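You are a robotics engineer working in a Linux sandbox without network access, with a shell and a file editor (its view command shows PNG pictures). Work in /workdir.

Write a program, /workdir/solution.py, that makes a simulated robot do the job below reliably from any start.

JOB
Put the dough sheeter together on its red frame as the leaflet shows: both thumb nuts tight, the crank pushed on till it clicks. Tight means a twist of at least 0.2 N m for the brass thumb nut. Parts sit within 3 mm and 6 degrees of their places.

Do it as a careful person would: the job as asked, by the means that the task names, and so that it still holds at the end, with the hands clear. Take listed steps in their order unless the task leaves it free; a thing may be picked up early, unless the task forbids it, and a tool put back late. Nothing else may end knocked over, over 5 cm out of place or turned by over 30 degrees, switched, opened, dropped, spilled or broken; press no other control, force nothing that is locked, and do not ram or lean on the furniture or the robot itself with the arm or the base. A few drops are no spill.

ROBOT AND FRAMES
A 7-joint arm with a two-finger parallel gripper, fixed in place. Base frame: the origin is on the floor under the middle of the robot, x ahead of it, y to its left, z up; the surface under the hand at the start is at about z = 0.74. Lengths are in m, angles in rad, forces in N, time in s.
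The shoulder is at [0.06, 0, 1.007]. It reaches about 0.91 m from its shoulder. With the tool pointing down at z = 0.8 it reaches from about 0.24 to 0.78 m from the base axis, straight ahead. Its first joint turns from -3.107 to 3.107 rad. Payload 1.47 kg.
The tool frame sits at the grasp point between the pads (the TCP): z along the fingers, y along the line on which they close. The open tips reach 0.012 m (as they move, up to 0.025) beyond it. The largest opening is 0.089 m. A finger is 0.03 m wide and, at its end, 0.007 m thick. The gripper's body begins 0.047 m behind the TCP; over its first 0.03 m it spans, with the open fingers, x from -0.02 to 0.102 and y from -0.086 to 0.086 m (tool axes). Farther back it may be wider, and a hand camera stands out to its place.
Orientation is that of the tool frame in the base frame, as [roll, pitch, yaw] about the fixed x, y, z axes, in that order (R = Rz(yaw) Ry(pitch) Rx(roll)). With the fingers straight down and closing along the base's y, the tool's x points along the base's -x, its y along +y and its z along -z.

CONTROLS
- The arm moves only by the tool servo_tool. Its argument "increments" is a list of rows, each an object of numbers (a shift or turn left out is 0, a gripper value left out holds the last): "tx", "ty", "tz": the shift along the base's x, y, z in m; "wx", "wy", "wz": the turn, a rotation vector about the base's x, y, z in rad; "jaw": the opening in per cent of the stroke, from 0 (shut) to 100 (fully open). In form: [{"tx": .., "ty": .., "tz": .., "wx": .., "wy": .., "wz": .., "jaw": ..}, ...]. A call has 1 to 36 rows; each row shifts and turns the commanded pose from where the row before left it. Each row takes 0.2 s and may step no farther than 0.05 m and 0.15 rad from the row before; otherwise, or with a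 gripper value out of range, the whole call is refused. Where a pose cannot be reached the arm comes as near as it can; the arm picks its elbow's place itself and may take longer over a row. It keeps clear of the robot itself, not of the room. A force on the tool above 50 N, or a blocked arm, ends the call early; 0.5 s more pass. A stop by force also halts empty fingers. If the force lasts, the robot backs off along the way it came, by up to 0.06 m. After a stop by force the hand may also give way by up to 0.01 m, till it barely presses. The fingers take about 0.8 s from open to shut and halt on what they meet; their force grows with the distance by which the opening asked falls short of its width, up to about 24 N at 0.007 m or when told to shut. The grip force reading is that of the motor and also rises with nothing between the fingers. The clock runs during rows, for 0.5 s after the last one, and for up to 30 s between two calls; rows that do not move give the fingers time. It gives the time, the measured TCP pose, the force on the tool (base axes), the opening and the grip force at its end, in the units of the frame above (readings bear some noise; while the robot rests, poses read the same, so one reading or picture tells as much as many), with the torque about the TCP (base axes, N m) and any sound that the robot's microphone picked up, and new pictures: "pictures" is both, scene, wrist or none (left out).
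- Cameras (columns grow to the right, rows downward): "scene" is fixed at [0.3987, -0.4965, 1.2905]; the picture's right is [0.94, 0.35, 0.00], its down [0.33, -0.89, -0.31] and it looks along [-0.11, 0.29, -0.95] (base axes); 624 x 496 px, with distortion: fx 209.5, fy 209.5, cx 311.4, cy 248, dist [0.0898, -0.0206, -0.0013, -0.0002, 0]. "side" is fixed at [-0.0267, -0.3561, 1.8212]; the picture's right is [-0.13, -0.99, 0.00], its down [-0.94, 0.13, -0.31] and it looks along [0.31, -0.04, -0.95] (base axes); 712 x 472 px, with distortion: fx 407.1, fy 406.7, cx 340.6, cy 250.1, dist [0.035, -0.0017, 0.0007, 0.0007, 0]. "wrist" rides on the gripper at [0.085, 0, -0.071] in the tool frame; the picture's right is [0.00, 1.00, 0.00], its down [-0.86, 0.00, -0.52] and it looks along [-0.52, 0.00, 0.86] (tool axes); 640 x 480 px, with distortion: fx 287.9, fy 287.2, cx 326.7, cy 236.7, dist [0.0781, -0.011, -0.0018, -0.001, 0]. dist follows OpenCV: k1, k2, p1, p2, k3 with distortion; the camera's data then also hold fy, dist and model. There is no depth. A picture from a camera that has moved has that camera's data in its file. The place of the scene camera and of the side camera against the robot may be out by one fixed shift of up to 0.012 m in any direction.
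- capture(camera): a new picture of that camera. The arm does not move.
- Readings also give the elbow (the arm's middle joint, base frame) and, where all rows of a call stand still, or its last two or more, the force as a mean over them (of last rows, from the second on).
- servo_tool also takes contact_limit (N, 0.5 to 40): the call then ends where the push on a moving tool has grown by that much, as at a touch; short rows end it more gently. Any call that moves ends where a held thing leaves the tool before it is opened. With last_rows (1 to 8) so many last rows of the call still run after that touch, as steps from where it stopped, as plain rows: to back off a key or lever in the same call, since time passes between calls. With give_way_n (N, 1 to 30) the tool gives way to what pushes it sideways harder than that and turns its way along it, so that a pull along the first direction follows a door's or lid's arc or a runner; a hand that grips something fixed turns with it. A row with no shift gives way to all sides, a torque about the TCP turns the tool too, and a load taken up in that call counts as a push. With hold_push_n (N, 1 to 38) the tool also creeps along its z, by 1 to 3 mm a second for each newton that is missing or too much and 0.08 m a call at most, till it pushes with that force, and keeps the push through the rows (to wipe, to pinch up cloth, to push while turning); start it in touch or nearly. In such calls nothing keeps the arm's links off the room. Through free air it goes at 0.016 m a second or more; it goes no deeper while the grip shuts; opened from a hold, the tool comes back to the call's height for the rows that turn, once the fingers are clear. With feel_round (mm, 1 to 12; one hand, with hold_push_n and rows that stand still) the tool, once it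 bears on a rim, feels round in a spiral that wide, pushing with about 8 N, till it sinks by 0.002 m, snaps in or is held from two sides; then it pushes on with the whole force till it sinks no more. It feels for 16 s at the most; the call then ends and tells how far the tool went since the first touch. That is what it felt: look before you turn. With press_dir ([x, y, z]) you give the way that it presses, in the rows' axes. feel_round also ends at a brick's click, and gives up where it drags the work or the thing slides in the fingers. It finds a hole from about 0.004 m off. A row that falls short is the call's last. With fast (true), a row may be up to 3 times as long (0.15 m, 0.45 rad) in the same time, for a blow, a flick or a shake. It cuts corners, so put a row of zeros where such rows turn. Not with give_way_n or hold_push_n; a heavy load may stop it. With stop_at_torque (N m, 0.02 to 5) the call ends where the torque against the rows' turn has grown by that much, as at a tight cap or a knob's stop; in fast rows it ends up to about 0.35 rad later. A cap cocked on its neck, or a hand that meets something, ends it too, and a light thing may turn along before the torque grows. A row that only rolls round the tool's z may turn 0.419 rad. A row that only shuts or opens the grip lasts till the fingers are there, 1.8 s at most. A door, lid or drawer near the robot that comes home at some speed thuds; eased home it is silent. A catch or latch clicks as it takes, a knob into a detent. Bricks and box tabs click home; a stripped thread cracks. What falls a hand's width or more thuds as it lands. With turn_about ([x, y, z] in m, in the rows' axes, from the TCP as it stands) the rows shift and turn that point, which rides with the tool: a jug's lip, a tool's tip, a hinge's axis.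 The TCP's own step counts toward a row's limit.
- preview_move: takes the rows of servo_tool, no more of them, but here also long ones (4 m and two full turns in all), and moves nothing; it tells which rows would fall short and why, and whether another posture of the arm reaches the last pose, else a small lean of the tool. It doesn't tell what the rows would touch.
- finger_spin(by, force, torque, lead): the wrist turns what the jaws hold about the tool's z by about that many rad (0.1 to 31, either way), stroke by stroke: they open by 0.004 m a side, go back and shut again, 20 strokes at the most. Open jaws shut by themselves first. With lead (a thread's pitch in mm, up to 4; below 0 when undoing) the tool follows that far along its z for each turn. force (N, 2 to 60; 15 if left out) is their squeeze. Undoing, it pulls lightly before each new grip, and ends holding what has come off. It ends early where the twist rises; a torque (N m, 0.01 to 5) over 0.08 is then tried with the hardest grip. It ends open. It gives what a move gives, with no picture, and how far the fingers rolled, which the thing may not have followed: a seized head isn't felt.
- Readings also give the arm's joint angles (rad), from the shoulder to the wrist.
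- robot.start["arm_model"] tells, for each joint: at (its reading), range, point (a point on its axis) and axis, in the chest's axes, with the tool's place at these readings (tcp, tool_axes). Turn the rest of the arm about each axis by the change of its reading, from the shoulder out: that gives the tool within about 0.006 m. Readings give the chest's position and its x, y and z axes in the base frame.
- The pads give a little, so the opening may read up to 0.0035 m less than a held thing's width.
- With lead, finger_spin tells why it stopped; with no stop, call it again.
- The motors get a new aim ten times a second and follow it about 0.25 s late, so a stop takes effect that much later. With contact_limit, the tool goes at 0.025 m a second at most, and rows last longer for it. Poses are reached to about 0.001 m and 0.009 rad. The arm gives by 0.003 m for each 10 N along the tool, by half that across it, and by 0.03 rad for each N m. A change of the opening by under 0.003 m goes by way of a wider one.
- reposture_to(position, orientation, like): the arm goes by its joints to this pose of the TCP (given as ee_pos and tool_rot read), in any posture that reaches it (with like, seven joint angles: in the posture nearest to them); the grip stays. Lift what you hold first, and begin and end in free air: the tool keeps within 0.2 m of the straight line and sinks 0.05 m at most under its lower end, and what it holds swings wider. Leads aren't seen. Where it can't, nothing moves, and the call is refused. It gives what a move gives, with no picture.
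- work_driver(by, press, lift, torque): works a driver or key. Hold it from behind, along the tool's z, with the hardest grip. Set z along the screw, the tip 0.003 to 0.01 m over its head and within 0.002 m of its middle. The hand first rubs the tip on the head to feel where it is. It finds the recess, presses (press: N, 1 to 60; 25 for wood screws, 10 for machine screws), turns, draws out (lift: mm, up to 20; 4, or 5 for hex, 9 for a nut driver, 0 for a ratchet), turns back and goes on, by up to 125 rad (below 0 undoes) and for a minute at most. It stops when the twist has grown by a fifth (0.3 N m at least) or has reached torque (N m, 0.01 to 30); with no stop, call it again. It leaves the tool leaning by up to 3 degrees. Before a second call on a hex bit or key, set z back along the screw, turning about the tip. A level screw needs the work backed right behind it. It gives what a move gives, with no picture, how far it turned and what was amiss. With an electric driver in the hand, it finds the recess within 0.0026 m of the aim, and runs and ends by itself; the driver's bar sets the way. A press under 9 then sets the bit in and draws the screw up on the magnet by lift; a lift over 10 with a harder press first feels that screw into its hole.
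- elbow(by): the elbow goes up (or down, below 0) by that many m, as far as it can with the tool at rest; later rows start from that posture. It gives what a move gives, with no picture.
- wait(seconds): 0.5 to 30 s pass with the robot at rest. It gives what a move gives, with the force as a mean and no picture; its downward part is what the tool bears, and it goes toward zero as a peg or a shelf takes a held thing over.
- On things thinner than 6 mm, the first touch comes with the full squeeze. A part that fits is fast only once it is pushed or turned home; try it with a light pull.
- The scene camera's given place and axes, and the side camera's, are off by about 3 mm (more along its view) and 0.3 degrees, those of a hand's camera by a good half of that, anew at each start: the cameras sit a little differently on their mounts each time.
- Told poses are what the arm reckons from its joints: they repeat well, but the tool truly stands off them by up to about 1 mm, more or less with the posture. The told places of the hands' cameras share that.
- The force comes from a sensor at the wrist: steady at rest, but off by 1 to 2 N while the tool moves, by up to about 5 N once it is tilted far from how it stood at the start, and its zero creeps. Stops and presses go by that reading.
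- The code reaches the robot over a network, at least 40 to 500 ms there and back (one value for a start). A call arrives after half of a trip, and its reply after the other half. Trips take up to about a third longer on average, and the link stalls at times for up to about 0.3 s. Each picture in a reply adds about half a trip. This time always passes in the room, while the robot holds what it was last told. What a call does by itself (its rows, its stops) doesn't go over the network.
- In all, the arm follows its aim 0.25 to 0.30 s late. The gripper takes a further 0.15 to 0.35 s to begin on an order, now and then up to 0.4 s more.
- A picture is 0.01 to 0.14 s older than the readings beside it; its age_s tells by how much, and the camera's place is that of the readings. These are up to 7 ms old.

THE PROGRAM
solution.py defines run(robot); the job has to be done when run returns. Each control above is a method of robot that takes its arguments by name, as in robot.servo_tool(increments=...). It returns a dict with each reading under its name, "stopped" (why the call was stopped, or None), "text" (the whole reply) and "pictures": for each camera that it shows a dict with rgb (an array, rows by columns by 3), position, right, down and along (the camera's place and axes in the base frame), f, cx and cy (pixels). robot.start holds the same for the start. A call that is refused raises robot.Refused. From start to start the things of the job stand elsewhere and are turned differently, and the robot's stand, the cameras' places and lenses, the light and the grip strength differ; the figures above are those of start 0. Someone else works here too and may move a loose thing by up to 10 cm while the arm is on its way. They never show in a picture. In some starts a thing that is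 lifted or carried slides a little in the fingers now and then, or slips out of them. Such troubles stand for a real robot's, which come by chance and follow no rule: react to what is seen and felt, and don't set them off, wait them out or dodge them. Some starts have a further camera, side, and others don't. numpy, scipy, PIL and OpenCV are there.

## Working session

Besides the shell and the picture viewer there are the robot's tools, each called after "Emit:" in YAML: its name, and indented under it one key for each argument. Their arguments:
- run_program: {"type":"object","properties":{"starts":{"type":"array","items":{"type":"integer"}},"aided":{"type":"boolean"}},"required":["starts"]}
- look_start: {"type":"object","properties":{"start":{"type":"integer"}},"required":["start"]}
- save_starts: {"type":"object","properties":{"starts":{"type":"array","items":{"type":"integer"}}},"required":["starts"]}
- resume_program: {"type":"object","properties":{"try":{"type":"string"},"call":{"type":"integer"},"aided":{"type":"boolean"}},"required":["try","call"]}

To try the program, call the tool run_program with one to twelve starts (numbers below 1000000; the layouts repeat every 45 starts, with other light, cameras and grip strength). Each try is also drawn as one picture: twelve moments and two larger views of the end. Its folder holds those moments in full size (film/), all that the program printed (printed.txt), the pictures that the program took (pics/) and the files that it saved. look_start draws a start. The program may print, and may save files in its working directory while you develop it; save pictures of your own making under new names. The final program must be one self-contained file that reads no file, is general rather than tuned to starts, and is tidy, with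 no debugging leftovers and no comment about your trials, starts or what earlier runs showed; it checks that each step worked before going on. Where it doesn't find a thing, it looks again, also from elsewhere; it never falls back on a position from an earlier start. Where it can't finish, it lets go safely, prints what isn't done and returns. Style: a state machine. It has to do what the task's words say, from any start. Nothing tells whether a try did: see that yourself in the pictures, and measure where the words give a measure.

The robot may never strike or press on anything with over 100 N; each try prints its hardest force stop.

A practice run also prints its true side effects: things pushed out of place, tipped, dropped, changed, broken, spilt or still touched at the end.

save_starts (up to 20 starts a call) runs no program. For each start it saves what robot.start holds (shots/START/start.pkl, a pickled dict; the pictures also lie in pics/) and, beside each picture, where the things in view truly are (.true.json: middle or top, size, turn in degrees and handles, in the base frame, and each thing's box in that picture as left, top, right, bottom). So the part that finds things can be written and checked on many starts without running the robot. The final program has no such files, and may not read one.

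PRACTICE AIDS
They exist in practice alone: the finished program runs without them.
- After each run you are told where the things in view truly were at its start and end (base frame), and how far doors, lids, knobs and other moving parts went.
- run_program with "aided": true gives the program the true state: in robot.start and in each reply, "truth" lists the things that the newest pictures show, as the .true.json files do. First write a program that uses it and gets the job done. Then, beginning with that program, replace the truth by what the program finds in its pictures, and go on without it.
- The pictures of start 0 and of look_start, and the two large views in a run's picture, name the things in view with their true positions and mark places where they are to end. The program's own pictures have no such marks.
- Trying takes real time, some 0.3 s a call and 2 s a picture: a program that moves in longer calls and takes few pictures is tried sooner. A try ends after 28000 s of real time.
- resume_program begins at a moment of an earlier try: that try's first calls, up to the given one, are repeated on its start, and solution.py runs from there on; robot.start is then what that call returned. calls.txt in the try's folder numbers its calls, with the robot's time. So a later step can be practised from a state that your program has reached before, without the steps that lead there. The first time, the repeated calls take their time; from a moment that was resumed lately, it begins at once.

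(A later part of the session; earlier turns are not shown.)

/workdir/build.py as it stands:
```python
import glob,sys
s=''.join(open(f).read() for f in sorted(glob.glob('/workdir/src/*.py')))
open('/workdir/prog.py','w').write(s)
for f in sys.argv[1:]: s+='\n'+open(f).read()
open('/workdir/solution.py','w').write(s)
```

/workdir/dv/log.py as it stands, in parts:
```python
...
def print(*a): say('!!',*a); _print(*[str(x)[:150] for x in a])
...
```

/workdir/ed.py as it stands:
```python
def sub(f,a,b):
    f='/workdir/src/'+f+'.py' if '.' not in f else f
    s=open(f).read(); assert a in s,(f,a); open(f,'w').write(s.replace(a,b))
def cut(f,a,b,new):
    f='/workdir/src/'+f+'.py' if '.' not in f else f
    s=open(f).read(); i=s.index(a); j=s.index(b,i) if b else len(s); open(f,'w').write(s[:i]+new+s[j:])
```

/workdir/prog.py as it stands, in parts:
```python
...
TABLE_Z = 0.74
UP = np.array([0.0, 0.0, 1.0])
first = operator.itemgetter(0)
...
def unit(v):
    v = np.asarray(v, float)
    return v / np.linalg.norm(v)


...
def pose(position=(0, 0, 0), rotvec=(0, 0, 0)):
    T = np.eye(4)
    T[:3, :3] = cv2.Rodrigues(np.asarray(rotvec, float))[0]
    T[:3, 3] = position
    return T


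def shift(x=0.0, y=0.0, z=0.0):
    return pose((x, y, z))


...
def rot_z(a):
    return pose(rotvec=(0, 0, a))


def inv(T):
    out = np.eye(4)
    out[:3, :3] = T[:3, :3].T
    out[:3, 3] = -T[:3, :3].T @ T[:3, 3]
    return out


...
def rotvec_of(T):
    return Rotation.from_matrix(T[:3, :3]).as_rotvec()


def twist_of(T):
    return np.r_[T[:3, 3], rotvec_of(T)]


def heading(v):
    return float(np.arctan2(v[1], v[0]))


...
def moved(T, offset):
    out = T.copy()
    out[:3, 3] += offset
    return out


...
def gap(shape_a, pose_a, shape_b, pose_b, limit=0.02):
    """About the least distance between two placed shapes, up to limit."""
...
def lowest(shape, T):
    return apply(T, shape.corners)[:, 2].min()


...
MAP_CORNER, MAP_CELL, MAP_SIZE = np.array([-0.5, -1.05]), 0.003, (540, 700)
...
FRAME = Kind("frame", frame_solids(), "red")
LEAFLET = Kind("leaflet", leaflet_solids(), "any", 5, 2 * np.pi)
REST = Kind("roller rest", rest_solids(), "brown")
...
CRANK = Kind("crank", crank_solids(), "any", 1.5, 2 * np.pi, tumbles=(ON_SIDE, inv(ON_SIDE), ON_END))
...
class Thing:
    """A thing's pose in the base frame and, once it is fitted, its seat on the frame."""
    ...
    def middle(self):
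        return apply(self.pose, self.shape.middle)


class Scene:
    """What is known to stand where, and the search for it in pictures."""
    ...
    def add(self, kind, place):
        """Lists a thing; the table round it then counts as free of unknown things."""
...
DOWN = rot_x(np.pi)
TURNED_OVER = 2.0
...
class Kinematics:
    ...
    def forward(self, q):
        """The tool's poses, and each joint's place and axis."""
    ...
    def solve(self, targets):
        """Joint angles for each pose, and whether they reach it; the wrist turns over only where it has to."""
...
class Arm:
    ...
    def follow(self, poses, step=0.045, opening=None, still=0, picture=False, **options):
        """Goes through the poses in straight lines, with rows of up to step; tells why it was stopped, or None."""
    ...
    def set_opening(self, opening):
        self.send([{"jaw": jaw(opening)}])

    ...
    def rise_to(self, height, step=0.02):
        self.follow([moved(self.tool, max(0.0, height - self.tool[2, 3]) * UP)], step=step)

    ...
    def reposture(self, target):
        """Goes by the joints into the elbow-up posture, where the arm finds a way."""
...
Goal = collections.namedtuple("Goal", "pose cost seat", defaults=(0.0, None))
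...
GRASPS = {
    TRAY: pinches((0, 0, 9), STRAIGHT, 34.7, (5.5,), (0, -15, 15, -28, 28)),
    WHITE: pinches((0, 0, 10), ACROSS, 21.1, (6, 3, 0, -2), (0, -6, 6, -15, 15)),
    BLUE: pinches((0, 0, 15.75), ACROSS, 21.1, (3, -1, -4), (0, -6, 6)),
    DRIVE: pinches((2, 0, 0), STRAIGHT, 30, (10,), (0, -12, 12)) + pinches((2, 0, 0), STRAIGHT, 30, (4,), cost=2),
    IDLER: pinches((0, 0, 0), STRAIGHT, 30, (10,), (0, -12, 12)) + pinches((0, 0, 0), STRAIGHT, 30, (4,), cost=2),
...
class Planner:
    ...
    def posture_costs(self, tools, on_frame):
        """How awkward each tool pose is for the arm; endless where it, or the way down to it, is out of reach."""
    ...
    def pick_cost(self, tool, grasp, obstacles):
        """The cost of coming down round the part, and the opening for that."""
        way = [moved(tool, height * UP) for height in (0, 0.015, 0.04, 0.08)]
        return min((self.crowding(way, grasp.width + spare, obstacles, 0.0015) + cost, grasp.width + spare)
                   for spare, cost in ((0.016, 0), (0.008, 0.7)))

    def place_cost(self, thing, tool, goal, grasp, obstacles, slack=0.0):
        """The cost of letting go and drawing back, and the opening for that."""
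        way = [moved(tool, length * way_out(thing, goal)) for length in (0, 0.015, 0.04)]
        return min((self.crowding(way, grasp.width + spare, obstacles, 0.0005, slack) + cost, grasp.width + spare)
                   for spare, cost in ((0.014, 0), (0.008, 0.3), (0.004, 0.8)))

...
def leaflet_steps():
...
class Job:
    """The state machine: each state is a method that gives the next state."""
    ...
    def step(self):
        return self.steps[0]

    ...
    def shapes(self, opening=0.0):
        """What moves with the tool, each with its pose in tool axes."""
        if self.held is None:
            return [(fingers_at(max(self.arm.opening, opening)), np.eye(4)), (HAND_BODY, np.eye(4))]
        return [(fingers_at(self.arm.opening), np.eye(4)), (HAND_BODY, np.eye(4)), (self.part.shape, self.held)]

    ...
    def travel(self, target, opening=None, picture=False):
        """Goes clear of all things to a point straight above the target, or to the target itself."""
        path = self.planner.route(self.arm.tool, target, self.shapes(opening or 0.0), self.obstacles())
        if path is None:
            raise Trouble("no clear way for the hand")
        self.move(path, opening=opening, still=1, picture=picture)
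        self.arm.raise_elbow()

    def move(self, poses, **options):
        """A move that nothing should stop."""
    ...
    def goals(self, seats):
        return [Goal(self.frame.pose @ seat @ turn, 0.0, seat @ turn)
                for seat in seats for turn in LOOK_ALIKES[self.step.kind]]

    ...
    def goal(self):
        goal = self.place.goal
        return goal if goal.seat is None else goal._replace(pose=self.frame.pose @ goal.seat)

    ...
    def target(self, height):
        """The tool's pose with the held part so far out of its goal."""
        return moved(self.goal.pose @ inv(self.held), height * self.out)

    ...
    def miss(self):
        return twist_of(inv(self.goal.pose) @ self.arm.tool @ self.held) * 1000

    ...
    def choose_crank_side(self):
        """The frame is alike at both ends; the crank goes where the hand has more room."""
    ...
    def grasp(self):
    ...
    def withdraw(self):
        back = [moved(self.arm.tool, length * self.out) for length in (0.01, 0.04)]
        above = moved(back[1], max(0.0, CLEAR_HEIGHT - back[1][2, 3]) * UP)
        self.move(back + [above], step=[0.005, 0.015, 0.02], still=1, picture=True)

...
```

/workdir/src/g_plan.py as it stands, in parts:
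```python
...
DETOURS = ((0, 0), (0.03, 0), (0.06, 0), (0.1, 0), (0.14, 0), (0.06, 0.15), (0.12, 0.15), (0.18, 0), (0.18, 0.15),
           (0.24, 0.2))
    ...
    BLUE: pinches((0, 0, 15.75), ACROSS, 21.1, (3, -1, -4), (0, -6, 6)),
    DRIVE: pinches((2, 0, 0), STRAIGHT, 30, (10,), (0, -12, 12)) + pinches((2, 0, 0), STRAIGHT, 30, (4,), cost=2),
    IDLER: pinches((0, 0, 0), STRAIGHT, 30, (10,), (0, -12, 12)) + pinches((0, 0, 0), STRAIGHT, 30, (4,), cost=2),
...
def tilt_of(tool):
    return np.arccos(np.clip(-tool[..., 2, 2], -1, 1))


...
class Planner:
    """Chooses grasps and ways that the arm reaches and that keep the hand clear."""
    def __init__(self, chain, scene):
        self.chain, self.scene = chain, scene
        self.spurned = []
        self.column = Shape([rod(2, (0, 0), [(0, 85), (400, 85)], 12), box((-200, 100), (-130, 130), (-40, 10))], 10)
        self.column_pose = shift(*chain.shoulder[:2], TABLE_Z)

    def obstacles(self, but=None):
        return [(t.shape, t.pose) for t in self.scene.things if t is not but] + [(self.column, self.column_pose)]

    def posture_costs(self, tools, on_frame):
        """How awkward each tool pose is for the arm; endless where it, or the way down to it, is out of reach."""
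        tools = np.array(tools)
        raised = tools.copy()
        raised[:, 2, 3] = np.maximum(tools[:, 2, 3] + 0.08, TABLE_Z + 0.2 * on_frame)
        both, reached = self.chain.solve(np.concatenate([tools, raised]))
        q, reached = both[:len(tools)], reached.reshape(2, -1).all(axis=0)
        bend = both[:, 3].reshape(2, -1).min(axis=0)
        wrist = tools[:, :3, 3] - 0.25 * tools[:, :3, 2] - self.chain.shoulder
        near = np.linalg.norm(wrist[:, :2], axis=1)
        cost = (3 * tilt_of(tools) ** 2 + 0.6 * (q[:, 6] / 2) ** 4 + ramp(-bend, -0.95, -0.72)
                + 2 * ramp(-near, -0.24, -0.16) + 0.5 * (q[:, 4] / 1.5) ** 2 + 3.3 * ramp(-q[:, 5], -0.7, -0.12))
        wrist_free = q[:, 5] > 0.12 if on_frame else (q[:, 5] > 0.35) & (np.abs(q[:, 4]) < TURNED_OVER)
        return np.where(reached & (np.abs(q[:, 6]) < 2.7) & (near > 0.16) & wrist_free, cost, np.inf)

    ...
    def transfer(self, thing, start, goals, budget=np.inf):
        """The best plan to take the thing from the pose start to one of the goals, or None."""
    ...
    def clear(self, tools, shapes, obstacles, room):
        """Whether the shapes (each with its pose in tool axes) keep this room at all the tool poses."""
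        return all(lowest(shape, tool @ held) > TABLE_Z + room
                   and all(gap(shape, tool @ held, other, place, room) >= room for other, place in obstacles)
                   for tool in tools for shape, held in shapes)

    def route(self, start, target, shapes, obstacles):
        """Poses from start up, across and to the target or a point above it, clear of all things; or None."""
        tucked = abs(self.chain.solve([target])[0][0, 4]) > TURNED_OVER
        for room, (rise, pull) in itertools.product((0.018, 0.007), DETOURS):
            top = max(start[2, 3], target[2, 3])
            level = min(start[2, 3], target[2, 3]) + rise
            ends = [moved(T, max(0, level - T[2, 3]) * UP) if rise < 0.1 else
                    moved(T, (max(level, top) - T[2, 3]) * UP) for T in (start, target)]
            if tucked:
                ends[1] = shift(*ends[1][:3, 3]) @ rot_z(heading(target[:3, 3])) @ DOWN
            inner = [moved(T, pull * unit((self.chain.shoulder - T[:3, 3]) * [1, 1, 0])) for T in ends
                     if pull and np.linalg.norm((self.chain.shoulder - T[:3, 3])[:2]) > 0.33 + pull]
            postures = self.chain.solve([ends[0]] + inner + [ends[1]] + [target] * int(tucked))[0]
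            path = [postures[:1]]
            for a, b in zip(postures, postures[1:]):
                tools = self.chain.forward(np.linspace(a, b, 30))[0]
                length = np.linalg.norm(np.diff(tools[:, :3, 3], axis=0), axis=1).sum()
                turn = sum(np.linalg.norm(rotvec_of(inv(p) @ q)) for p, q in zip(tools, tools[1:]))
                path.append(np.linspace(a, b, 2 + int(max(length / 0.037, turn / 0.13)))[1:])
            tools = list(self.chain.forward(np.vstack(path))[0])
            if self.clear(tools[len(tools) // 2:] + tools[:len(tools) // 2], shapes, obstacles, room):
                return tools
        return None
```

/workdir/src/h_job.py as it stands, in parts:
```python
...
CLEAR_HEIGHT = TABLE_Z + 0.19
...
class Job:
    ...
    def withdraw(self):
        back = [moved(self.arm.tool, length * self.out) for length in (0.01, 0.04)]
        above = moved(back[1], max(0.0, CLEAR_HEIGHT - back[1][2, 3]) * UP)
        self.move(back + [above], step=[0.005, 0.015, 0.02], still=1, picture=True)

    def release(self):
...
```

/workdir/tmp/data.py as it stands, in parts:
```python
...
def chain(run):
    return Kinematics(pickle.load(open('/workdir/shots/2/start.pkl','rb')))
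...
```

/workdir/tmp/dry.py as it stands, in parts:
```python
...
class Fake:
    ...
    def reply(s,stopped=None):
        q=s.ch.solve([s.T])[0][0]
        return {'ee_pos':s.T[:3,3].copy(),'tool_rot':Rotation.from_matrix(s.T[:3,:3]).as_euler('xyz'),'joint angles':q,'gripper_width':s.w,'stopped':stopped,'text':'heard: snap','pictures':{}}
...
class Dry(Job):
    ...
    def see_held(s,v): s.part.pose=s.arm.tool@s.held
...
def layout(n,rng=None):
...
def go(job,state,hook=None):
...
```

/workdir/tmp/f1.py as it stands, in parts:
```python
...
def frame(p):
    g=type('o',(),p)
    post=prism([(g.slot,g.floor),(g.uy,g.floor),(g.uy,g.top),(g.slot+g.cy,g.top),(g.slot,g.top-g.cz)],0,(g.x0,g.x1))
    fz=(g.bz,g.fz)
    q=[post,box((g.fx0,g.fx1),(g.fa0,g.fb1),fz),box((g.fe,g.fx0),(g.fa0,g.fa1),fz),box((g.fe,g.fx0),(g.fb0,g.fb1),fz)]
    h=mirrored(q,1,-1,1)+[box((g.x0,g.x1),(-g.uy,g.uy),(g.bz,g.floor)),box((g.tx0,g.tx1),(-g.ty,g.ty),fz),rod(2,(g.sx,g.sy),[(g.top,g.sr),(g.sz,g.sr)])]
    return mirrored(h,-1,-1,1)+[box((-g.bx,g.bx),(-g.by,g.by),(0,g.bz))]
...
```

```bash
cd /workdir && python3 - <<'E'
from ed import *
sub('src/g_plan.py','STRAIGHT, 30, (4,), cost=2)','STRAIGHT, 30, (4, 2), cost=2)')
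E
python3 build.py dv/log.py; cd tmp; cat > t48.py <<'E'
from dry import *
n=int(sys.argv[1])
job=layout(n); sc=job.scene; job.choose_crank_side()
sc.things=[t for t in sc.things if t.kind in(FRAME,LEAFLET,REST,CRANK)]
for s in job.steps[:-1]:
    for seat in s.seats: sc.add(s.kind,job.frame.pose@seat).seat=seat
job.steps=job.steps[-1:]
st=job.choose
while st!=job.carry: st=st()
job.see_held(None); P=job.planner
print('frame',twist_of(job.frame.pose),'grasp tilt',np.degrees(tilt_of(job.plan.grasp.pose)))
tg=job.target(job.step.entry+0.025); print(tg,P.chain.solve([tg,job.target(0),job.arm.tool]))
sh=job.shapes(); ob=job.obstacles()
print([[round(gap(s,tg@h,o,p,0.03)*1000) for o,p in ob[-1:]+ob[:1]] for s,h in sh],[lowest(s,tg@h) for s,h in sh])
oc=P.clear
def cl(tools,shapes,obs,room):
    for i,T in enumerate(tools):
        for k,(s,h) in enumerate(shapes):
            if lowest(s,T@h)<TABLE_Z+room: print(room,len(tools),i,k,'table',T[:3,3]); return False
            for j,(o,p) in enumerate(obs):
                if gap(s,T@h,o,p,room)<room: print(room,len(tools),i,k,'obst',j,len(obs),T[:3,3]); return False
    return True
P.clear=cl
print(P.route(job.arm.tool,tg,sh,ob) is None)
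E
OMP_NUM_THREADS=1 python3 t48.py 17;  OMP_NUM_THREADS=1 python3 t47.py 0.78 idler
```

```text
frame [ 0.43 -0.34  0.74  0.    0.    2.2 ] grasp tilt 40.00000000000001
[[-0.38  0.81  0.45  0.33]
 [ 0.52  0.59 -0.62 -0.2 ]
 [-0.77  0.   -0.64  0.8 ]
 [ 0.    0.    0.    1.  ]] (array([[-0.52, -0.18,  0.01,  2.96, -2.49,  0.56, -0.28],
       [-0.59, -0.06,  0.01,  2.83, -2.58,  0.54, -0.25],
       [-0.15,  0.05, -0.01,  2.55, -0.88,  0.95,  2.48]]), array([ True,  True,  True]))
[[30, 30], [11, 30], [30, 30]] [np.float64(0.7718809705241556), np.float64(0.7540183982972817), np.float64(0.753)]
0.018 36 0 2 table [ 0.3  -0.2   0.79]
0.018 36 0 1 obst 0 18 [ 0.3  -0.22  0.81]
0.018 36 0 1 obst 0 18 [ 0.29 -0.23  0.84]
0.018 36 2 1 obst 15 18 [ 0.29 -0.26  0.87]
0.018 36 2 2 obst 14 18 [ 0.28 -0.27  0.9 ]
0.018 36 0 1 obst 0 18 [ 0.29 -0.23  0.84]
0.018 36 4 1 obst 15 18 [ 0.29 -0.28  0.88]
0.018 37 7 1 obst 15 18 [ 0.3  -0.31  0.91]
0.018 37 7 1 obst 15 18 [ 0.3  -0.31  0.91]
0.018 37 9 1 obst 15 18 [ 0.32 -0.32  0.94]
0.007 36 0 2 table [ 0.3  -0.2   0.79]
0.007 36 23 1 obst 15 18 [ 0.34 -0.17  0.82]
0.007 36 0 1 obst 15 18 [ 0.29 -0.23  0.84]
False
idler 0.78 0:1.7/20/20 30:1.9/20/23 60:3.7/16/10 90:4.9/24/0 120:3.7/16/10 150:1.9/20/23
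```

```bash
cd /workdir && python3 - <<'E'
from ed import *
sub('src/g_plan.py','''            if tucked:
                ends[1] = shift(*ends[1][:3, 3]) @ rot_z(heading(target[:3, 3])) @ DOWN
''','''            last = [ends[1], target] if tucked else []
            if tucked:
                ends[1] = shift(*ends[1][:3, 3]) @ rot_z(heading(target[:3, 3])) @ DOWN
''')
sub('src/g_plan.py','[ends[1]] + [target] * int(tucked))[0]','[ends[1]] + last)[0]')
E
python3 build.py dv/log.py; cd tmp; cat > t49.py <<'E'
from dry import *
def crank_case(r,bearing,yaw,seed):
    rng=np.random.default_rng(seed)
    job=layout(2); sc=job.scene; sc.things=sc.things[:1]
    f=job.frame; f.pose=shift(0.06,0,TABLE_Z)@rot_z(bearing)@shift(r)@rot_z(yaw)
    b=heading(f.middle); u=np.array([np.cos(b),np.sin(b),0])
    for d in np.arange(0.1,0.3,0.005):
        L=moved(shift(*f.middle[:2],TABLE_Z)@rot_z(b),d*u)
        if gap(LEAFLET.shape,L,f.shape,f.pose,0.03)>0.024: sc.add(LEAFLET,L); break
    job.choose_crank_side()
    for s in job.steps[:-1]:
        for seat in s.seats: sc.add(s.kind,job.frame.pose@seat).seat=seat
    job.steps=job.steps[-1:]
    while True:
        T=shift(0.06)@rot_z(rng.uniform(-0.9,0.5))@shift(rng.uniform(0.32,0.65))@rot_z(rng.uniform(0,6.3))@CRANK.usual[0]
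        if T[0,3]>0.33 and all(gap(CRANK.shape,T,t.shape,t.pose,0.05)>0.04 for t in sc.things): break
    sc.add(CRANK,T); m=go(job,job.choose); w=[x for x in m.split() if '/' in x]
    return '+'.join(x[3:] for x in w) if 'put together' in m and m.count('!')==1 else 'FAIL'+('(noway)' if 'no way to' in m else m[-60:])
for r in map(float,sys.argv[1].split(',')):
    print(r,' '.join(f'{yaw}:'+crank_case(r,0.0,np.radians(yaw),yaw+90) for yaw in (-75,-50,-35,-20,-8,0,10,25,40,60,90)),flush=True)
E
(OMP_NUM_THREADS=1 timeout 570 python3 t49.py 0.43,0.5,0.56 > d1.txt 2>&1 &  OMP_NUM_THREADS=1 timeout 570 python3 t49.py 0.47,0.53,0.61 > d2.txt 2>&1; wait); cat d1.txt d2.txt | cut -c1-700
```

```text
0.43 -75:5.8/40/50 -50:*5.8/10/10+5.6/40/50 -35:5.8/40/50 -20:9.3/50/40 -8:FAIL(noway) 0:FAIL(noway) 10:FAIL(noway) 25:*8.7/10/10+8.5/50/40 40:5.7/40/50 60:4.8/40/50 90:6.0/30/60
0.5 -75:5.8/40/50 -50:*5.8/10/10+5.6/40/50 -35:*6.1/10/10+5.9/40/50 -20:7.2/40/50 -8:9.9/50/40 0:*11.9/10/10+11.6/50/40 10:*10.2/10/10+10.0/50/40 25:8.3/40/50 40:5.8/40/50 60:5.0/40/50 90:5.8/30/60
0.56 -75:5.9/40/50 -50:*5.8/10/10+5.6/40/50 -35:5.9/40/50 -20:7.1/40/50 -8:7.7/40/50 0:*9.3/10/10+9.1/40/50 10:*8.2/10/10+8.0/40/50 25:8.6/40/50 40:6.4/40/50 60:5.0/40/50 90:5.5/30/60
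0.47 -75:5.8/40/50 -50:*5.8/10/10+5.6/40/50 -35:5.8/40/50 -20:FAILnk, release: the arm fell short !the sheeter is put together -8:FAIL(noway) 0:FAIL(noway) 10:FAIL(noway) 25:*6.9/10/10+6.7/40/50 40:*6.0/10/10+5.8/40/50 60:4.9/40/50 90:5.9/30/60
0.53 -75:5.9/40/50 -50:*5.8/10/10+5.6/40/50 -35:5.8/40/50 -20:6.9/40/50 -8:8.3/40/50 0:*10.1/10/10+9.8/40/50 10:*8.7/10/10+8.5/40/50 25:8.5/40/50 40:6.4/40/50 60:5.0/40/50 90:5.6/30/60
0.61 -75:5.9/40/50 -50:*5.8/10/10+5.6/40/50 -35:6.0/40/50 -20:7.3/40/50 -8:8.0/40/50 0:*9.5/10/10+9.2/40/50 10:*8.5/10/10+8.3/40/50 25:8.9/40/50 40:6.4/40/50 60:5.0/40/50 90:*5.9/10/10+5.6/50/40
```

```bash
cd /workdir/tmp; cat > t50.py <<'E'
from dry import *
job=layout(2); sc=job.scene; sc.things=sc.things[:1]; P=job.planner; f=job.frame
for r,yaw in ((0.43,0),(0.47,0),(0.47,-10),(0.47,10)):
    f.pose=shift(0.06,0,TABLE_Z)@shift(r)@rot_z(np.pi+np.radians(yaw)); sc.things=sc.things[:1]
    for s in job.steps[:-1]:
        for seat in s.seats: sc.add(s.kind,f.pose@seat).seat=seat
    seat=job.steps[-1].seats[0]; goal=Goal(f.pose@seat,0,seat); cr=Thing(CRANK,CRANK.usual[0])
    print(r,yaw)
    for g in GRASPS[CRANK]:
        T=goal.pose@g.pose
        if tilt_of(g.pose)<1.15 and tilt_of(T)<1.15 and g.pose[2,0]>0:
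            pk=P.pick_cost(shift(0.5,0.5)@cr.pose@g.pose,g,[])[0]
            U=moved(T,(0.94-T[2,3])*UP); B=moved(T,0.04*goal.pose[:3,2]); q,ok=P.chain.solve([T,U,B])
            w=T[:3,3]-0.25*T[:3,2]-P.chain.shoulder
            print('  ',round(np.degrees(tilt_of(g.pose))),round(np.degrees(tilt_of(T))),'pick',round(pk,1),'place',round(P.place_cost(cr,T,goal,g,P.obstacles())[0],1),'post',P.posture_costs([T],True).round(1),q[0],ok,'near',round(np.hypot(*w[:2]),3),q[2,3:])
E
OMP_NUM_THREADS=1 python3 t50.py
```

```text
0.43 0
   60 30 pick 0.0 place inf post [inf] [-0.   -0.18 -0.    2.78  3.14 -0.02  0.  ] [ True  True  True] near 0.176 [ 2.91  3.14 -0.04  0.  ]
   50 40 pick 0.0 place inf post [inf] [-0.   -0.28 -0.    2.94  3.14  0.21  0.  ] [ True  True False] near 0.138 [ 3.04 -0.07  1.35 -2.93]
   40 50 pick 0.0 place inf post [inf] [-0.01  0.59 -0.03  3.04 -0.06 -1.54 -2.93] [False  True False] near 0.104 [ 3.04 -0.09 -1.54 -1.16]
   30 60 pick 0.0 place inf post [inf] [ 0.11  1.08 -0.03  3.04  0.1  -1.54 -2.93] [False  True False] near 0.078 [ 3.04  0.19 -1.54 -2.87]
0.47 0
   60 30 pick 0.0 place 0.0 post [inf] [-0.   -0.05 -0.    2.64  3.14 -0.03  0.  ] [ True  True  True] near 0.216 [ 2.78  3.14 -0.02  0.  ]
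   50 40 pick 0.0 place inf post [8.] [-0.   -0.14 -0.    2.8   3.14  0.22  0.  ] [ True  True  True] near 0.178 [2.94 3.14 0.21 0.  ]
   40 50 pick 0.0 place inf post [inf] [-0.   -0.18 -0.    2.95  3.14  0.5   0.  ] [ True  True False] near 0.144 [ 3.04 -0.06 -1.54 -2.93]
   30 60 pick 0.0 place inf post [inf] [ 0.1   0.88 -0.05  3.04  0.06 -1.54 -2.93] [False  True False] near 0.118 [ 3.04  0.1  -1.54 -2.93]
0.47 -10
   60 30 pick 0.0 place 0.0 post [inf] [-0.1  -0.1   0.01  2.75 -2.18  0.05 -0.89] [ True  True  True] near 0.224 [ 2.88 -2.16  0.06 -0.89]
   50 40 pick 0.0 place inf post [6.7] [ 0.02 -0.15  0.03  2.82 -2.56  0.26 -0.39] [ True  True  True] near 0.189 [ 2.96 -2.48  0.27 -0.43]
   40 50 pick 0.0 place inf post [inf] [ 0.14 -0.16  0.02  2.94 -2.64  0.54 -0.22] [ True False False] near 0.16 [ 3.04 -2.54  0.54 -0.27]
   30 60 pick 0.0 place inf post [inf] [ 0.26 -0.09  0.01  3.04 -2.63  0.87 -0.11] [ True  True False] near 0.137 [ 3.04 -2.49  0.86 -0.15]
0.47 10
   60 30 pick 0.0 place 0.0 post [inf] [ 0.1  -0.1  -0.01  2.75  2.17  0.05  0.89] [ True  True  True] near 0.224 [2.88 2.16 0.06 0.89]
   50 40 pick 0.0 place inf post [6.7] [-0.02 -0.15 -0.03  2.82  2.56  0.26  0.39] [ True  True  True] near 0.189 [2.96 2.48 0.27 0.44]
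   40 50 pick 0.0 place inf post [inf] [-0.14 -0.16 -0.02  2.94  2.63  0.54  0.22] [ True False False] near 0.16 [3.04 2.54 0.54 0.27]
   30 60 pick 0.0 place inf post [inf] [-0.26 -0.09 -0.01  3.04  2.63  0.87  0.11] [ True  True False] near 0.137 [3.04 2.49 0.86 0.15]
```

```bash
cd /workdir; ls -lt dv | head -8; cat $(ls -t dv/*.py | grep -v log.py | head -1); cat build.py res.py; cat runs/022_start7/printed.txt | head -40 | cut -c1-200
```

```text
total 32
-rw-r--r-- 1 agent agent 5695 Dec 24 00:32 log.py
-rw-r--r-- 1 agent agent 1702 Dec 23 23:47 fold.py
-rw-r--r-- 1 agent agent 1067 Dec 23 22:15 track.py
-rw-r--r-- 1 agent agent  939 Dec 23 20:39 crank.py
-rw-r--r-- 1 agent agent  595 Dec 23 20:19 nut.py
-rw-r--r-- 1 agent agent   44 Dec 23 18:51 stop.py
-rw-r--r-- 1 agent agent  511 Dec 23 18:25 survey.py

def run(robot):
    np.set_printoptions(precision=2,suppress=True,linewidth=200)
    arm=Arm(robot); ch=arm.chain; ch.limits[3,1]=3.15; ch.limits[4]=[-3.0,3.0]
    seat=leaflet_steps()[-1].seats[0]
    B=shift(*ch.shoulder[:2])@rot_z(np.pi/2)@shift(*-ch.shoulder[:2])
    home=B@shift(0.48,0,1.05)@DOWN
    arm.rise_to(1.1); arm.set_opening(0.022); arm.reposture(home)
    out=open('log.txt','w')
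    for r,yaw in ((0.6,0),(0.555,-5),(0.538,-10),(0.5,0),(0.5,-15)):
        F=B@shift(r,0,0.74)@rot_z(np.radians(yaw))
        for g in GRASPS[CRANK]:
            tool=F@HALF_TURN@seat@g.pose; t=round(np.degrees(tilt_of(tool)))
            if t not in(30,40,50) or tilt_of(g.pose)>np.radians(65): continue
            away=moved(tool,-0.035*F[:3,0])
            seed=ch.guess(np.array([away]),2.7,-0.8)
            if tool[2,0]<0: seed[0,4:]=[-2.7,0.5,-0.3]
            q,ok=ch.refine(np.array([away]),seed); q,ok=ch.refine(np.array([away]),q)
            s=f'{r} {yaw} tilt{t} cam{tool[2,0]:.1f} {ok} {q[0]}'
            try:
                arm.call(robot.reposture_to,position=away[:3,3].tolist(),orientation=Rotation.from_matrix(away[:3,:3]).as_euler('xyz').tolist(),like=q[0].tolist())
                s+=f' -> {arm.joints} {arm.reply["stopped"]}'
                st=arm.follow([tool],step=0.005,still=1); s+=f' in {twist_of(inv(tool)@arm.tool)*1000} {st} F{np.array(arm.reply["wrist_force"])}'
                st=arm.follow([away,moved(away,0.14*UP)],step=0.015); s+=f' up {arm.joints[3:]} {st}'
                arm.reposture(home); s+=f' home {np.linalg.norm((arm.tool-home)[:3,3]):.3f}'
            except robot.Refused as e: s+=' REFUSED '+str(e)[:200]
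            print(s,file=out,flush=True)
import glob,sys
s=''.join(open(f).read() for f in sorted(glob.glob('/workdir/src/*.py')))
open('/workdir/prog.py','w').write(s)
for f in sys.argv[1:]: s+='\n'+open(f).read()
open('/workdir/solution.py','w').write(s)
# res.py RUN CALL [STATE] [extra dev files]: builds solution.py that resumes from a saved state
import sys,pickle,base64,zlib,subprocess
run,call=sys.argv[1:3]; rest=sys.argv[3:]
state=[a for a in rest if not a.endswith('.py')]; files=[a for a in rest if a.endswith('.py')]
d=pickle.load(open(f'/workdir/runs/{run}/st_{call}.pkl','rb')); d['model']=pickle.load(open('/workdir/shots/0/start.pkl','rb'))['arm_model']
open('/workdir/tmp/frozen.py','w').write(f"import pickle,base64,zlib\nFROZEN=pickle.loads(zlib.decompress(base64.b64decode({base64.b64encode(zlib.compress(pickle.dumps(d)))!r})))\nCALL0={call}\nSTATE={state[0] if state else None!r}\n")
subprocess.run(['python3','/workdir/build.py','/workdir/tmp/frozen.py',*files,'/workdir/dv/log.py']); print(d['state'])
```

```bash
cd /workdir && python3 - <<'E'
from ed import *
sub('src/g_plan.py','''        wrist_free = q[:, 5] > 0.12 if on_frame else (q[:, 5] > 0.35) & (np.abs(q[:, 4]) < TURNED_OVER)''','''        wrist_free = on_frame | (q[:, 5] > 0.35) & (np.abs(q[:, 4]) < TURNED_OVER)''')
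sub('src/g_plan.py','[(0, 85), (400, 85)]','[(0, 60), (400, 60)]')
E
cat > dv/tuck.py <<'E'

def run(robot):
    np.set_printoptions(precision=2,suppress=True,linewidth=200)
    out=open('log.txt','w'); Job.note=lambda *a:None
    job=Job(robot); arm=job.arm; B=shift(0.06,0,TABLE_Z)@rot_z(np.pi/2)
    arm.rise_to(1.1); arm.set_opening(0.022); home=B@shift(0.42,0,0.33)@DOWN; arm.reposture(home)
    for r,yaw in CASES:
        sc=job.scene=Scene.__new__(Scene); sc.things=[]; sc.top=np.ones(MAP_SIZE[::-1],np.uint8); sc.bare=sc.top.copy()
        job.steps=leaflet_steps(); f=job.frame=sc.add(FRAME,B@shift(r)@rot_z(np.pi+np.radians(yaw))); P=job.planner=Planner(arm.chain,sc)
        for s in job.steps[:-1]:
            for seat in s.seats: sc.add(s.kind,f.pose@seat).seat=seat
        job.steps=job.steps[-1:]
        job.part=sc.add(CRANK,shift(0.06)@rot_z(np.pi/2-0.6)@shift(0.47)@rot_z(np.pi/2)@CRANK.usual[0])
        plan=job.plan=P.transfer(job.part,job.part.pose,job.goals(job.step.seats))
        s=f'{r} {yaw} '
        if not plan: print(s,'no plan',file=out,flush=True); continue
        s+=f'{np.degrees(tilt_of(plan.pick.tool)):.0f}/{np.degrees(tilt_of(plan.place.tool)):.0f} {plan.cost:.1f} want {arm.chain.solve([plan.place.tool])[0][0]}'
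        def rep(n): return f'\n   {n} {arm.joints} F{np.array(arm.reply["wrist_force"])} t{arm.reply["t"]}'
        try:
            job.held=None; job.travel(moved(plan.pick.tool,0.06*UP)); job.held=inv(plan.grasp.pose); job.place=plan.place; s+=rep('pick')
            job.travel(job.target(job.step.entry+0.025)); s+=rep('travel')
            job.move([job.target(job.step.entry+0.005)],step=0.005,still=1,contact_limit=8); s+=rep('align')
            st=arm.follow([job.target(0)],step=0.001,contact_limit=5,give_way_n=3); s+=rep('in')+f' {job.miss()} {st}'
            job.held=None; job.withdraw(); s+=rep('out')
        except Exception as e: s+=rep('FAIL')+f' {e!r} '+' '.join(l for l in arm.reply['text'].split('\n') if 'reach' in l)[:300]
        arm.rise_to(1.1); arm.reposture(home); s+=f' home {np.linalg.norm((arm.tool-home)[:3,3]):.3f}'
        print(s,file=out,flush=True)
CASES=[(0.43,0),(0.43,10),(0.45,-10),(0.47,0),(0.48,-9),(0.47,-20),(0.5,-5),(0.53,0),(0.57,3)]
E
python3 build.py dv/tuck.py
```

```text
(no output)
```

Emit:
run_program:
  starts: [7]

```text
start 7: the program ran to its end; ended at 244 s after 64 calls; force stops 0; side effects: none; picture: runs/024_start7/film.png
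truly, at the start (base frame, m): sheeter frame middle [0.538, -0.022, 0.81], turned -12.0 degrees; crumb tray middle [0.345, -0.19, 0.749], turned 89.0 degrees; long drive roller middle [0.522, 0.223, 0.763], turned 4.0 degrees; short roller middle [0.593, 0.238, 0.763], turned 4.0 degrees; white bearing block middle [0.294, -0.066, 0.75], turned 146.0 degrees; white bearing block middle [0.426, -0.349, 0.75], turned -112.0 degrees; blue gap block middle [0.345, -0.456, 0.756], turned -57.0 degrees; feed table middle [0.344, 0.083, 0.781], turned -67.0 degrees; white bearing block middle [0.361, -0.1, 0.75], turned -110.0 degrees; white bearing block middle [0.351, -0.387, 0.75], turned -59.0 degrees; blue gap block middle [0.414, -0.2, 0.756], turned 70.0 degrees; feed table middle [0.345, 0.314, 0.781], turned -62.0 degrees; top bridge middle [0.554, -0.307, 0.755], turned 49.0 degrees; brass thumb nut middle [0.592, -0.531, 0.748], turned 137.0 degrees; brass thumb nut middle [0.298, -0.37, 0.748], turned -164.0 degrees; crank middle [0.329, -0.319, 0.771], turned -165.0 degrees
truly, at the end (base frame, m): sheeter frame middle [0.538, -0.022, 0.81], turned -12.0 degrees; crumb tray middle [0.345, -0.19, 0.749], turned 89.0 degrees; long drive roller middle [0.522, 0.223, 0.763], turned 4.0 degrees; short roller middle [0.593, 0.238, 0.763], turned 4.0 degrees; white bearing block middle [0.294, -0.066, 0.75], turned 146.0 degrees; white bearing block middle [0.426, -0.349, 0.75], turned -112.0 degrees; blue gap block middle [0.345, -0.456, 0.756], turned -57.0 degrees; feed table middle [0.344, 0.083, 0.781], turned -67.0 degrees; white bearing block middle [0.361, -0.1, 0.75], turned -110.0 degrees; white bearing block middle [0.351, -0.387, 0.75], turned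 -59.0 degrees; blue gap block middle [0.414, -0.2, 0.756], turned 70.0 degrees; feed table middle [0.345, 0.314, 0.781], turned -62.0 degrees; top bridge middle [0.554, -0.307, 0.755], turned 49.0 degrees; brass thumb nut middle [0.592, -0.531, 0.748], turned 137.0 degrees; brass thumb nut middle [0.298, -0.37, 0.748], turned -164.0 degrees; crank middle [0.329, -0.319, 0.771], turned -165.0 degrees
```

```bash
cd /workdir && python3 build.py dv/log.py; cat runs/024_start7/log.txt | cut -c1-330
```

```text
0.43 0 60/30 14.2 want [ 1.57 -0.18 -0.    2.78  3.14 -0.02  0.  ]
   pick [ 0.77  0.51 -0.28  1.91  1.    1.54 -2.54] F[-1.1  0.4  2.1] t10.2
   FAIL [ 0.77  0.51 -0.28  1.91  1.    1.54 -2.54] F[-1.1  0.4  2.1] t10.2 Trouble('no clear way for the hand')  home 0.001
0.43 10 60/30 11.9 want [ 1.69 -0.23 -0.03  2.88  2.22  0.04  0.85]
   pick [ 0.77  0.51 -0.28  1.92  1.    1.53 -2.54] F[-0.9  0.2  1.5] t21.5
   travel [ 1.81 -0.39 -0.16  3.01  2.2  -0.02  0.84] F[0.4 1.2 0.9] t33.9
   align [ 1.75 -0.3  -0.1   2.94  2.24  0.03  0.81] F[-0.4  0.9  1. ] t35.8
   in [ 1.78 -0.23 -0.12  2.88  2.2   0.02  0.85] F[-0.2  1.2  0.8] t40.7 [  1.4    0.71   1.79  -9.5  -13.57   4.95] None
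   out [ 2.45 -0.92 -0.61  2.75  2.34 -0.82  0.62] F[0.  0.7 0.8] t44.0 home 0.000
0.45 -10 60/30 11.4 want [ 1.46 -0.16  0.02  2.81 -2.2   0.05 -0.86]
   pick [ 0.8   0.51 -0.31  1.92  1.01  1.54 -2.56] F[-0.9  0.6  1.9] t54.7
   FAIL [ 1.   -0.79  0.66  2.77 -0.6  -0.08 -0.41] F[-0.6  1.1  1.9] t63.9 Trouble('the arm fell short') out of reach, approached as far as the arm can: row 1 (row 1: the arm would meet the robot's body; short by 0.017 m and 0.122 rad) home 0.001
0.47 0 60/30 12.2 want [ 1.57 -0.06 -0.    2.64  3.14 -0.03  0.  ]
   pick [ 0.78  0.51 -0.29  1.92  1.01  1.54 -2.55] F[-0.6  0.1  2. ] t71.4
   travel [ 1.29 -0.21  0.45  2.81  2.77 -0.01  0.55] F[0.3 0.9 0.7] t83.2
   align [ 1.18 -0.14  0.52  2.73  2.81 -0.01  0.47] F[-0.4  0.9  1.2] t84.9
   in [ 1.04 -0.05  0.62  2.63  2.88 -0.06  0.34] F[0.2 1.1 1. ] t89.8 [  1.17  -0.15  -0.39  -8.05 -22.57   5.  ] None
   out [ 2.09 -0.51 -0.29  2.61  2.68 -0.58  0.56] F[0.  1.  0.7] t93.0 home 0.001
0.48 -9 50/40 10.7 want [ 1.57 -0.12  0.04  2.79 -2.61  0.25 -0.36]
   pick [ 0.88  0.41 -0.32  1.98  0.92  1.38 -2.46] F[-0.3  0.3  1.3] t103.7
   travel [ 1.87 -0.27 -0.26  2.94 -2.49  0.3  -0.52] F[-0.2  1.1  1.2] t115.4
   align [ 1.87 -0.2  -0.27  2.87 -2.52  0.29 -0.49] F[-0.2  1.1  1.5] t117.1
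   in [ 1.86 -0.11 -0.28  2.77 -2.52  0.23 -0.5 ] F[0.1 0.9 1.1] t122.2 [  0.89   0.83  -1.45  -0.46 -33.11   6.77] None
   out [ 0.67 -0.87  0.62  2.8  -2.1  -0.64 -0.88] F[0.1 1.2 1. ] t125.6 home 0.000
0.47 -20 40/50 7.8 want [ 1.9  -0.11  0.    2.9  -2.18  0.63 -0.38]
   pick [ 0.99  0.31 -0.35  2.04  0.82  1.22 -2.36] F[-0.6  1.   0.8] t135.6
   FAIL [ 1.55 -0.13  0.19  2.9  -1.38  0.37  0.08] F[0.2 0.9 0.2] t144.9 Trouble('the arm fell short')  home 0.001
0.5 -5 40/50 9.8 want [ 1.64 -0.08 -0.    2.85 -2.9   0.5  -0.12]
   pick [ 0.99  0.32 -0.36  2.04  0.82  1.23 -2.38] F[-0.2  0.7  1.2] t154.1
   travel [ 1.51 -0.21  0.18  2.98 -2.86  0.51 -0.09] F[-0.1  1.2  1.8] t164.8
   align [ 1.5  -0.14  0.16  2.91 -2.91  0.5  -0.07] F[-0.3  1.2  1.8] t166.7
   in [ 1.47 -0.07  0.15  2.8  -2.89  0.4  -0.14] F[-0.5  1.5  1.1] t171.6 [  2.42  -0.01  -1.36 -10.18 -60.51  13.11] None
   out [ 1.33 -0.66  0.23  2.78 -2.77 -0.21 -0.26] F[0.4 1.5 1.1] t175.1 home 0.000
0.53 0 40/50 9.6 want [ 1.57 -0.   -0.    2.75  3.14  0.48 -0.  ]
   pick [ 0.99  0.32 -0.36  2.04  0.82  1.23 -2.37] F[-0.1  0.9  1. ] t185.0
   travel [ 0.75 -0.18  0.9   2.89  3.06  0.51  0.22] F[-0.5  1.1  1.7] t195.5
   align [ 0.47 -0.14  1.17  2.82  3.06  0.5   0.21] F[-0.5  0.9  1.6] t197.2
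   in [-0.04 -0.09  1.66  2.7   3.06  0.38  0.15] F[-0.3  1.2  1.5] t202.1 [  1.98  -0.07  -0.63 -10.92 -59.45  15.86] None
   FAIL [ 0.58 -0.32  1.16  2.85  2.9   0.39  0.52] F[0.  1.  1.1] t204.0 Trouble('the arm fell short') out of reach, approached as far as the arm can: row 6 (row 6: the arm would meet the robot's body; short by 0.009 m and 0.0 rad) home 0.001
0.57 3 30/60 8.1 want [ 1.5   0.68 -0.02  2.8  -0.13 -1.39 -0.04]
   pick [ 1.09  0.24 -0.37  2.1   0.68  1.08  0.91] F[-0.3  0.6  1.1] t216.6
   travel [ 1.35 -0.25  0.02  3.03 -0.31 -0.79  0.1 ] F[-0.3  0.9  2.2] t222.1
   align [ 1.38  0.7   0.1   2.85 -0.12 -1.44 -0.13] F[-0.6  1.4  2.2] t231.1
   in [ 1.38  0.59  0.11  2.83 -0.09 -1.24 -0.12] F[-0.9  1.2  2.2] t235.6 [  3.48  -0.8   -1.22  -4.78 -76.95  16.93] None
   out [ 1.29 -0.3   0.06  3.09 -0.39 -0.64  0.16] F[-0.1  1.3  2. ] t238.8 home 0.001
```

```bash
cd /workdir && python3 - <<'E'
from ed import *
cut('src/g_plan.py','    def route(self',None,'''    def ways_over(self, start, target):
        """Postures that lead up, across and to a point above the target; the most direct first."""
        for rise, pull in DETOURS:
            level = min(start[2, 3], target[2, 3]) + rise
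            if rise >= 0.1:
                level = max(level, start[2, 3], target[2, 3])
            ends = [moved(T, max(0, level - T[2, 3]) * UP) for T in (start, target)]
            inner = [moved(T, pull * unit((self.chain.shoulder - T[:3, 3]) * [1, 1, 0])) for T in ends
                     if pull and np.linalg.norm((self.chain.shoulder - T[:3, 3])[:2]) > 0.33 + pull]
            yield self.chain.solve([ends[0]] + inner + [ends[1]])[0]

    def ways_round(self, start, target):
        """Postures that turn the wrist over in the open, fold the arm beside the target and swing in to it."""
        for rise, lift, swing in itertools.product((0.02, 0.05), (0.0, 0.08, 0.16), (0.6, -0.6, 0.9, -0.9)):
            begin, end = self.chain.solve([moved(start, lift * UP), moved(target, rise * UP)])[0]
            beside = end + [swing, 0, 0, 0, 0, 0, 0]
            yield [begin, np.r_[beside[0], 0.0, 0.0, 2.0, end[4], 0.9, end[6]], beside, end]

    def route(self, start, target, shapes, obstacles):
        """Poses from start to the target or a point above it, clear of all things; or None."""
        ways = self.ways_round if abs(self.chain.solve([target])[0][0, 4]) > TURNED_OVER else self.ways_over
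        for room in (0.018, 0.007):
            for postures in ways(start, target):
                path = [postures[:1]]
                for a, b in zip(postures, postures[1:]):
                    tools = self.chain.forward(np.linspace(a, b, 30))[0]
                    length = np.linalg.norm(np.diff(tools[:, :3, 3], axis=0), axis=1).sum()
                    turn = sum(np.linalg.norm(rotvec_of(inv(p) @ q)) for p, q in zip(tools, tools[1:]))
                    path.append(np.linspace(a, b, 2 + int(max(length / 0.037, turn / 0.13)))[1:])
                tools = list(self.chain.forward(np.vstack(path))[0])
                if self.clear(tools[len(tools) // 2:] + tools[:len(tools) // 2], shapes, obstacles, room):
                    return tools
        return None
''')
sub('src/h_job.py','''        back = [moved(self.arm.tool, length * self.out) for length in (0.01, 0.04)]
        above = moved(back[1], max(0.0, CLEAR_HEIGHT - back[1][2, 3]) * UP)
        self.move(back + [above], step=[0.005, 0.015, 0.02], still=1, picture=True)
''','''        self.move([moved(self.arm.tool, length * self.out) for length in (0.01, 0.04)], step=[0.005, 0.015])
        self.arm.rise_to(CLEAR_HEIGHT)
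''')
sub('dv/tuck.py','CASES=[','CASES=[(0.45,20),(0.52,-15),(0.6,-4),')
E
python3 build.py dv/tuck.py; python3 lg.py '020*start0' | tail -2 | cut -c1-400; for r in 020_start0 020_start3 023_start1; do grep -A12 "== push_on" runs/$r/log.txt | grep -E "lower|felt|servo" | head -3 | cut -c1-260; done
```

```text
 plan 5.2 g0.0 p3.6/50 p1.6/40 crank: L0.41 H0.31 H0.35 H0.38 lower[-0.7,0.4,11.8] #316heard: snap  felt[-1.0,1.5,-0.7] felt[-1.0,1.2,-0.4] lower[-1.0,1.3,-0.8] lower[-0.9,1.0,-0.9]
 plan 5.2 g0.0 p3.6/50 p1.6/40 == finish crank cpu714 MB468 !! the sheeter is put together !! left: [(crank, 0)]
   #315 t1480.1 servo24 {'contact_limit': 5, 'give_way_n': 3} [ 586.2 -296.2  797. ] F [1.1 1.2 0. ] M [-0.2   0.22  0.03] w22.0 q357 [-0.02 -0.5  -0.79] el 1.11  stopped in row 11: TOUCH
   lower [-0.74  0.38 11.82 -0.87 -1.85  2.03]
   #316 t1482.5 servo4 {'press_dir': [-0.8335411695685876, -0.5524560903958479, 0.0011776326962088738], 'hold_push_n': 6, 'feel_round': 3} [ 575.2 -302.1  797.5] F [ 2.9  2.  -1.1] M [-0.2   0.25  0.02] w22.0 q357 [-0.02 -0.5  -0.78] el 1.12  the tool went sin
   #244 t1204.8 servo23 {'contact_limit': 5, 'give_way_n': 3} [462.6 -32.4 798.7] F [ 0.4 -0.4 -0.4] M [ 0.11 -0.16  0.04] w22.1 q357 [-0.36  2.26  0.42] el 1.3  heard: snap | stopped in row 23: TOUCH
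   lower [-0.32 -1.14 -0.57 -0.07 -0.1  -0.73]
   #245 t1206.0 servo3 {'give_way_n': 2} [462.3 -32.5 798.7] F [ 0.7 -0.2  0.4] M [ 0.12 -0.15  0.08] w22.1 q357 [-0.36  2.26  0.42] el 1.3  
   #247 t1166.3 servo23 {'contact_limit': 5, 'give_way_n': 3} [ 559.  -186.   793.6] F [ 1.1 -2.4 -0.9] M [-0.11  0.09  0.17] w22.0 q357 [ 0.36  0.49 -2.38] el 1.12  heard: snap | stopped in row 23: TOUCH
   lower [  1.51   0.09  -1.31   0.17 -11.41   1.96]
   #248 t1167.5 servo3 {'give_way_n': 2} [ 559.  -186.   793.6] F [ 0.8 -1.4 -0.6] M [-0.07  0.06  0.09] w22.0 q357 [ 0.36  0.49 -2.38] el 1.12  
```

```bash
cd /workdir && python3 - <<'E'
from ed import *
sub('dv/tuck.py','''            job.held=None; job.withdraw()''','''            for gw in ({},dict(give_way_n=6)):
                job.move([job.target(job.step.entry+0.005)],step=0.005,still=1)
                st=arm.follow([job.target(0)],step=0.001,contact_limit=5,**gw); s+=f' | {job.miss()[3:]}'
            job.held=None; job.withdraw()''')
sub('dv/tuck.py','''s+=rep('align')''','''s+=rep('align')+f' {job.miss()[3:]} M{arm.reply["ft_torque"]}' ''')
E
python3 build.py dv/tuck.py
```

```text
(no output)
```

Emit:
run_program:
  starts: [7]

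```text
start 7: the program ran to its end; ended at 331 s after 86 calls; force stops 0; side effects: none; picture: runs/025_start7/film.png
truly, at the start (base frame, m): sheeter frame middle [0.538, -0.022, 0.81], turned -12.0 degrees; crumb tray middle [0.345, -0.19, 0.749], turned 89.0 degrees; long drive roller middle [0.522, 0.223, 0.763], turned 4.0 degrees; short roller middle [0.593, 0.238, 0.763], turned 4.0 degrees; white bearing block middle [0.294, -0.066, 0.75], turned 146.0 degrees; white bearing block middle [0.426, -0.349, 0.75], turned -112.0 degrees; blue gap block middle [0.345, -0.456, 0.756], turned -57.0 degrees; feed table middle [0.344, 0.083, 0.781], turned -67.0 degrees; white bearing block middle [0.361, -0.1, 0.75], turned -110.0 degrees; white bearing block middle [0.351, -0.387, 0.75], turned -59.0 degrees; blue gap block middle [0.414, -0.2, 0.756], turned 70.0 degrees; feed table middle [0.345, 0.314, 0.781], turned -62.0 degrees; top bridge middle [0.554, -0.307, 0.755], turned 49.0 degrees; brass thumb nut middle [0.592, -0.531, 0.748], turned 137.0 degrees; brass thumb nut middle [0.298, -0.37, 0.748], turned -164.0 degrees; crank middle [0.329, -0.319, 0.771], turned -165.0 degrees
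truly, at the end (base frame, m): sheeter frame middle [0.538, -0.022, 0.81], turned -12.0 degrees; crumb tray middle [0.345, -0.19, 0.749], turned 89.0 degrees; long drive roller middle [0.522, 0.223, 0.763], turned 4.0 degrees; short roller middle [0.593, 0.238, 0.763], turned 4.0 degrees; white bearing block middle [0.294, -0.066, 0.75], turned 146.0 degrees; white bearing block middle [0.426, -0.349, 0.75], turned -112.0 degrees; blue gap block middle [0.345, -0.456, 0.756], turned -57.0 degrees; feed table middle [0.344, 0.083, 0.781], turned -67.0 degrees; white bearing block middle [0.361, -0.1, 0.75], turned -110.0 degrees; white bearing block middle [0.351, -0.387, 0.75], turned -59.0 degrees; blue gap block middle [0.414, -0.2, 0.756], turned 70.0 degrees; feed table middle [0.412, 0.281, 0.781], turned -63.0 degrees; top bridge middle [0.554, -0.307, 0.755], turned 49.0 degrees; brass thumb nut middle [0.592, -0.531, 0.748], turned 137.0 degrees; brass thumb nut middle [0.298, -0.37, 0.748], turned -164.0 degrees; crank middle [0.329, -0.319, 0.771], turned -165.0 degrees
```

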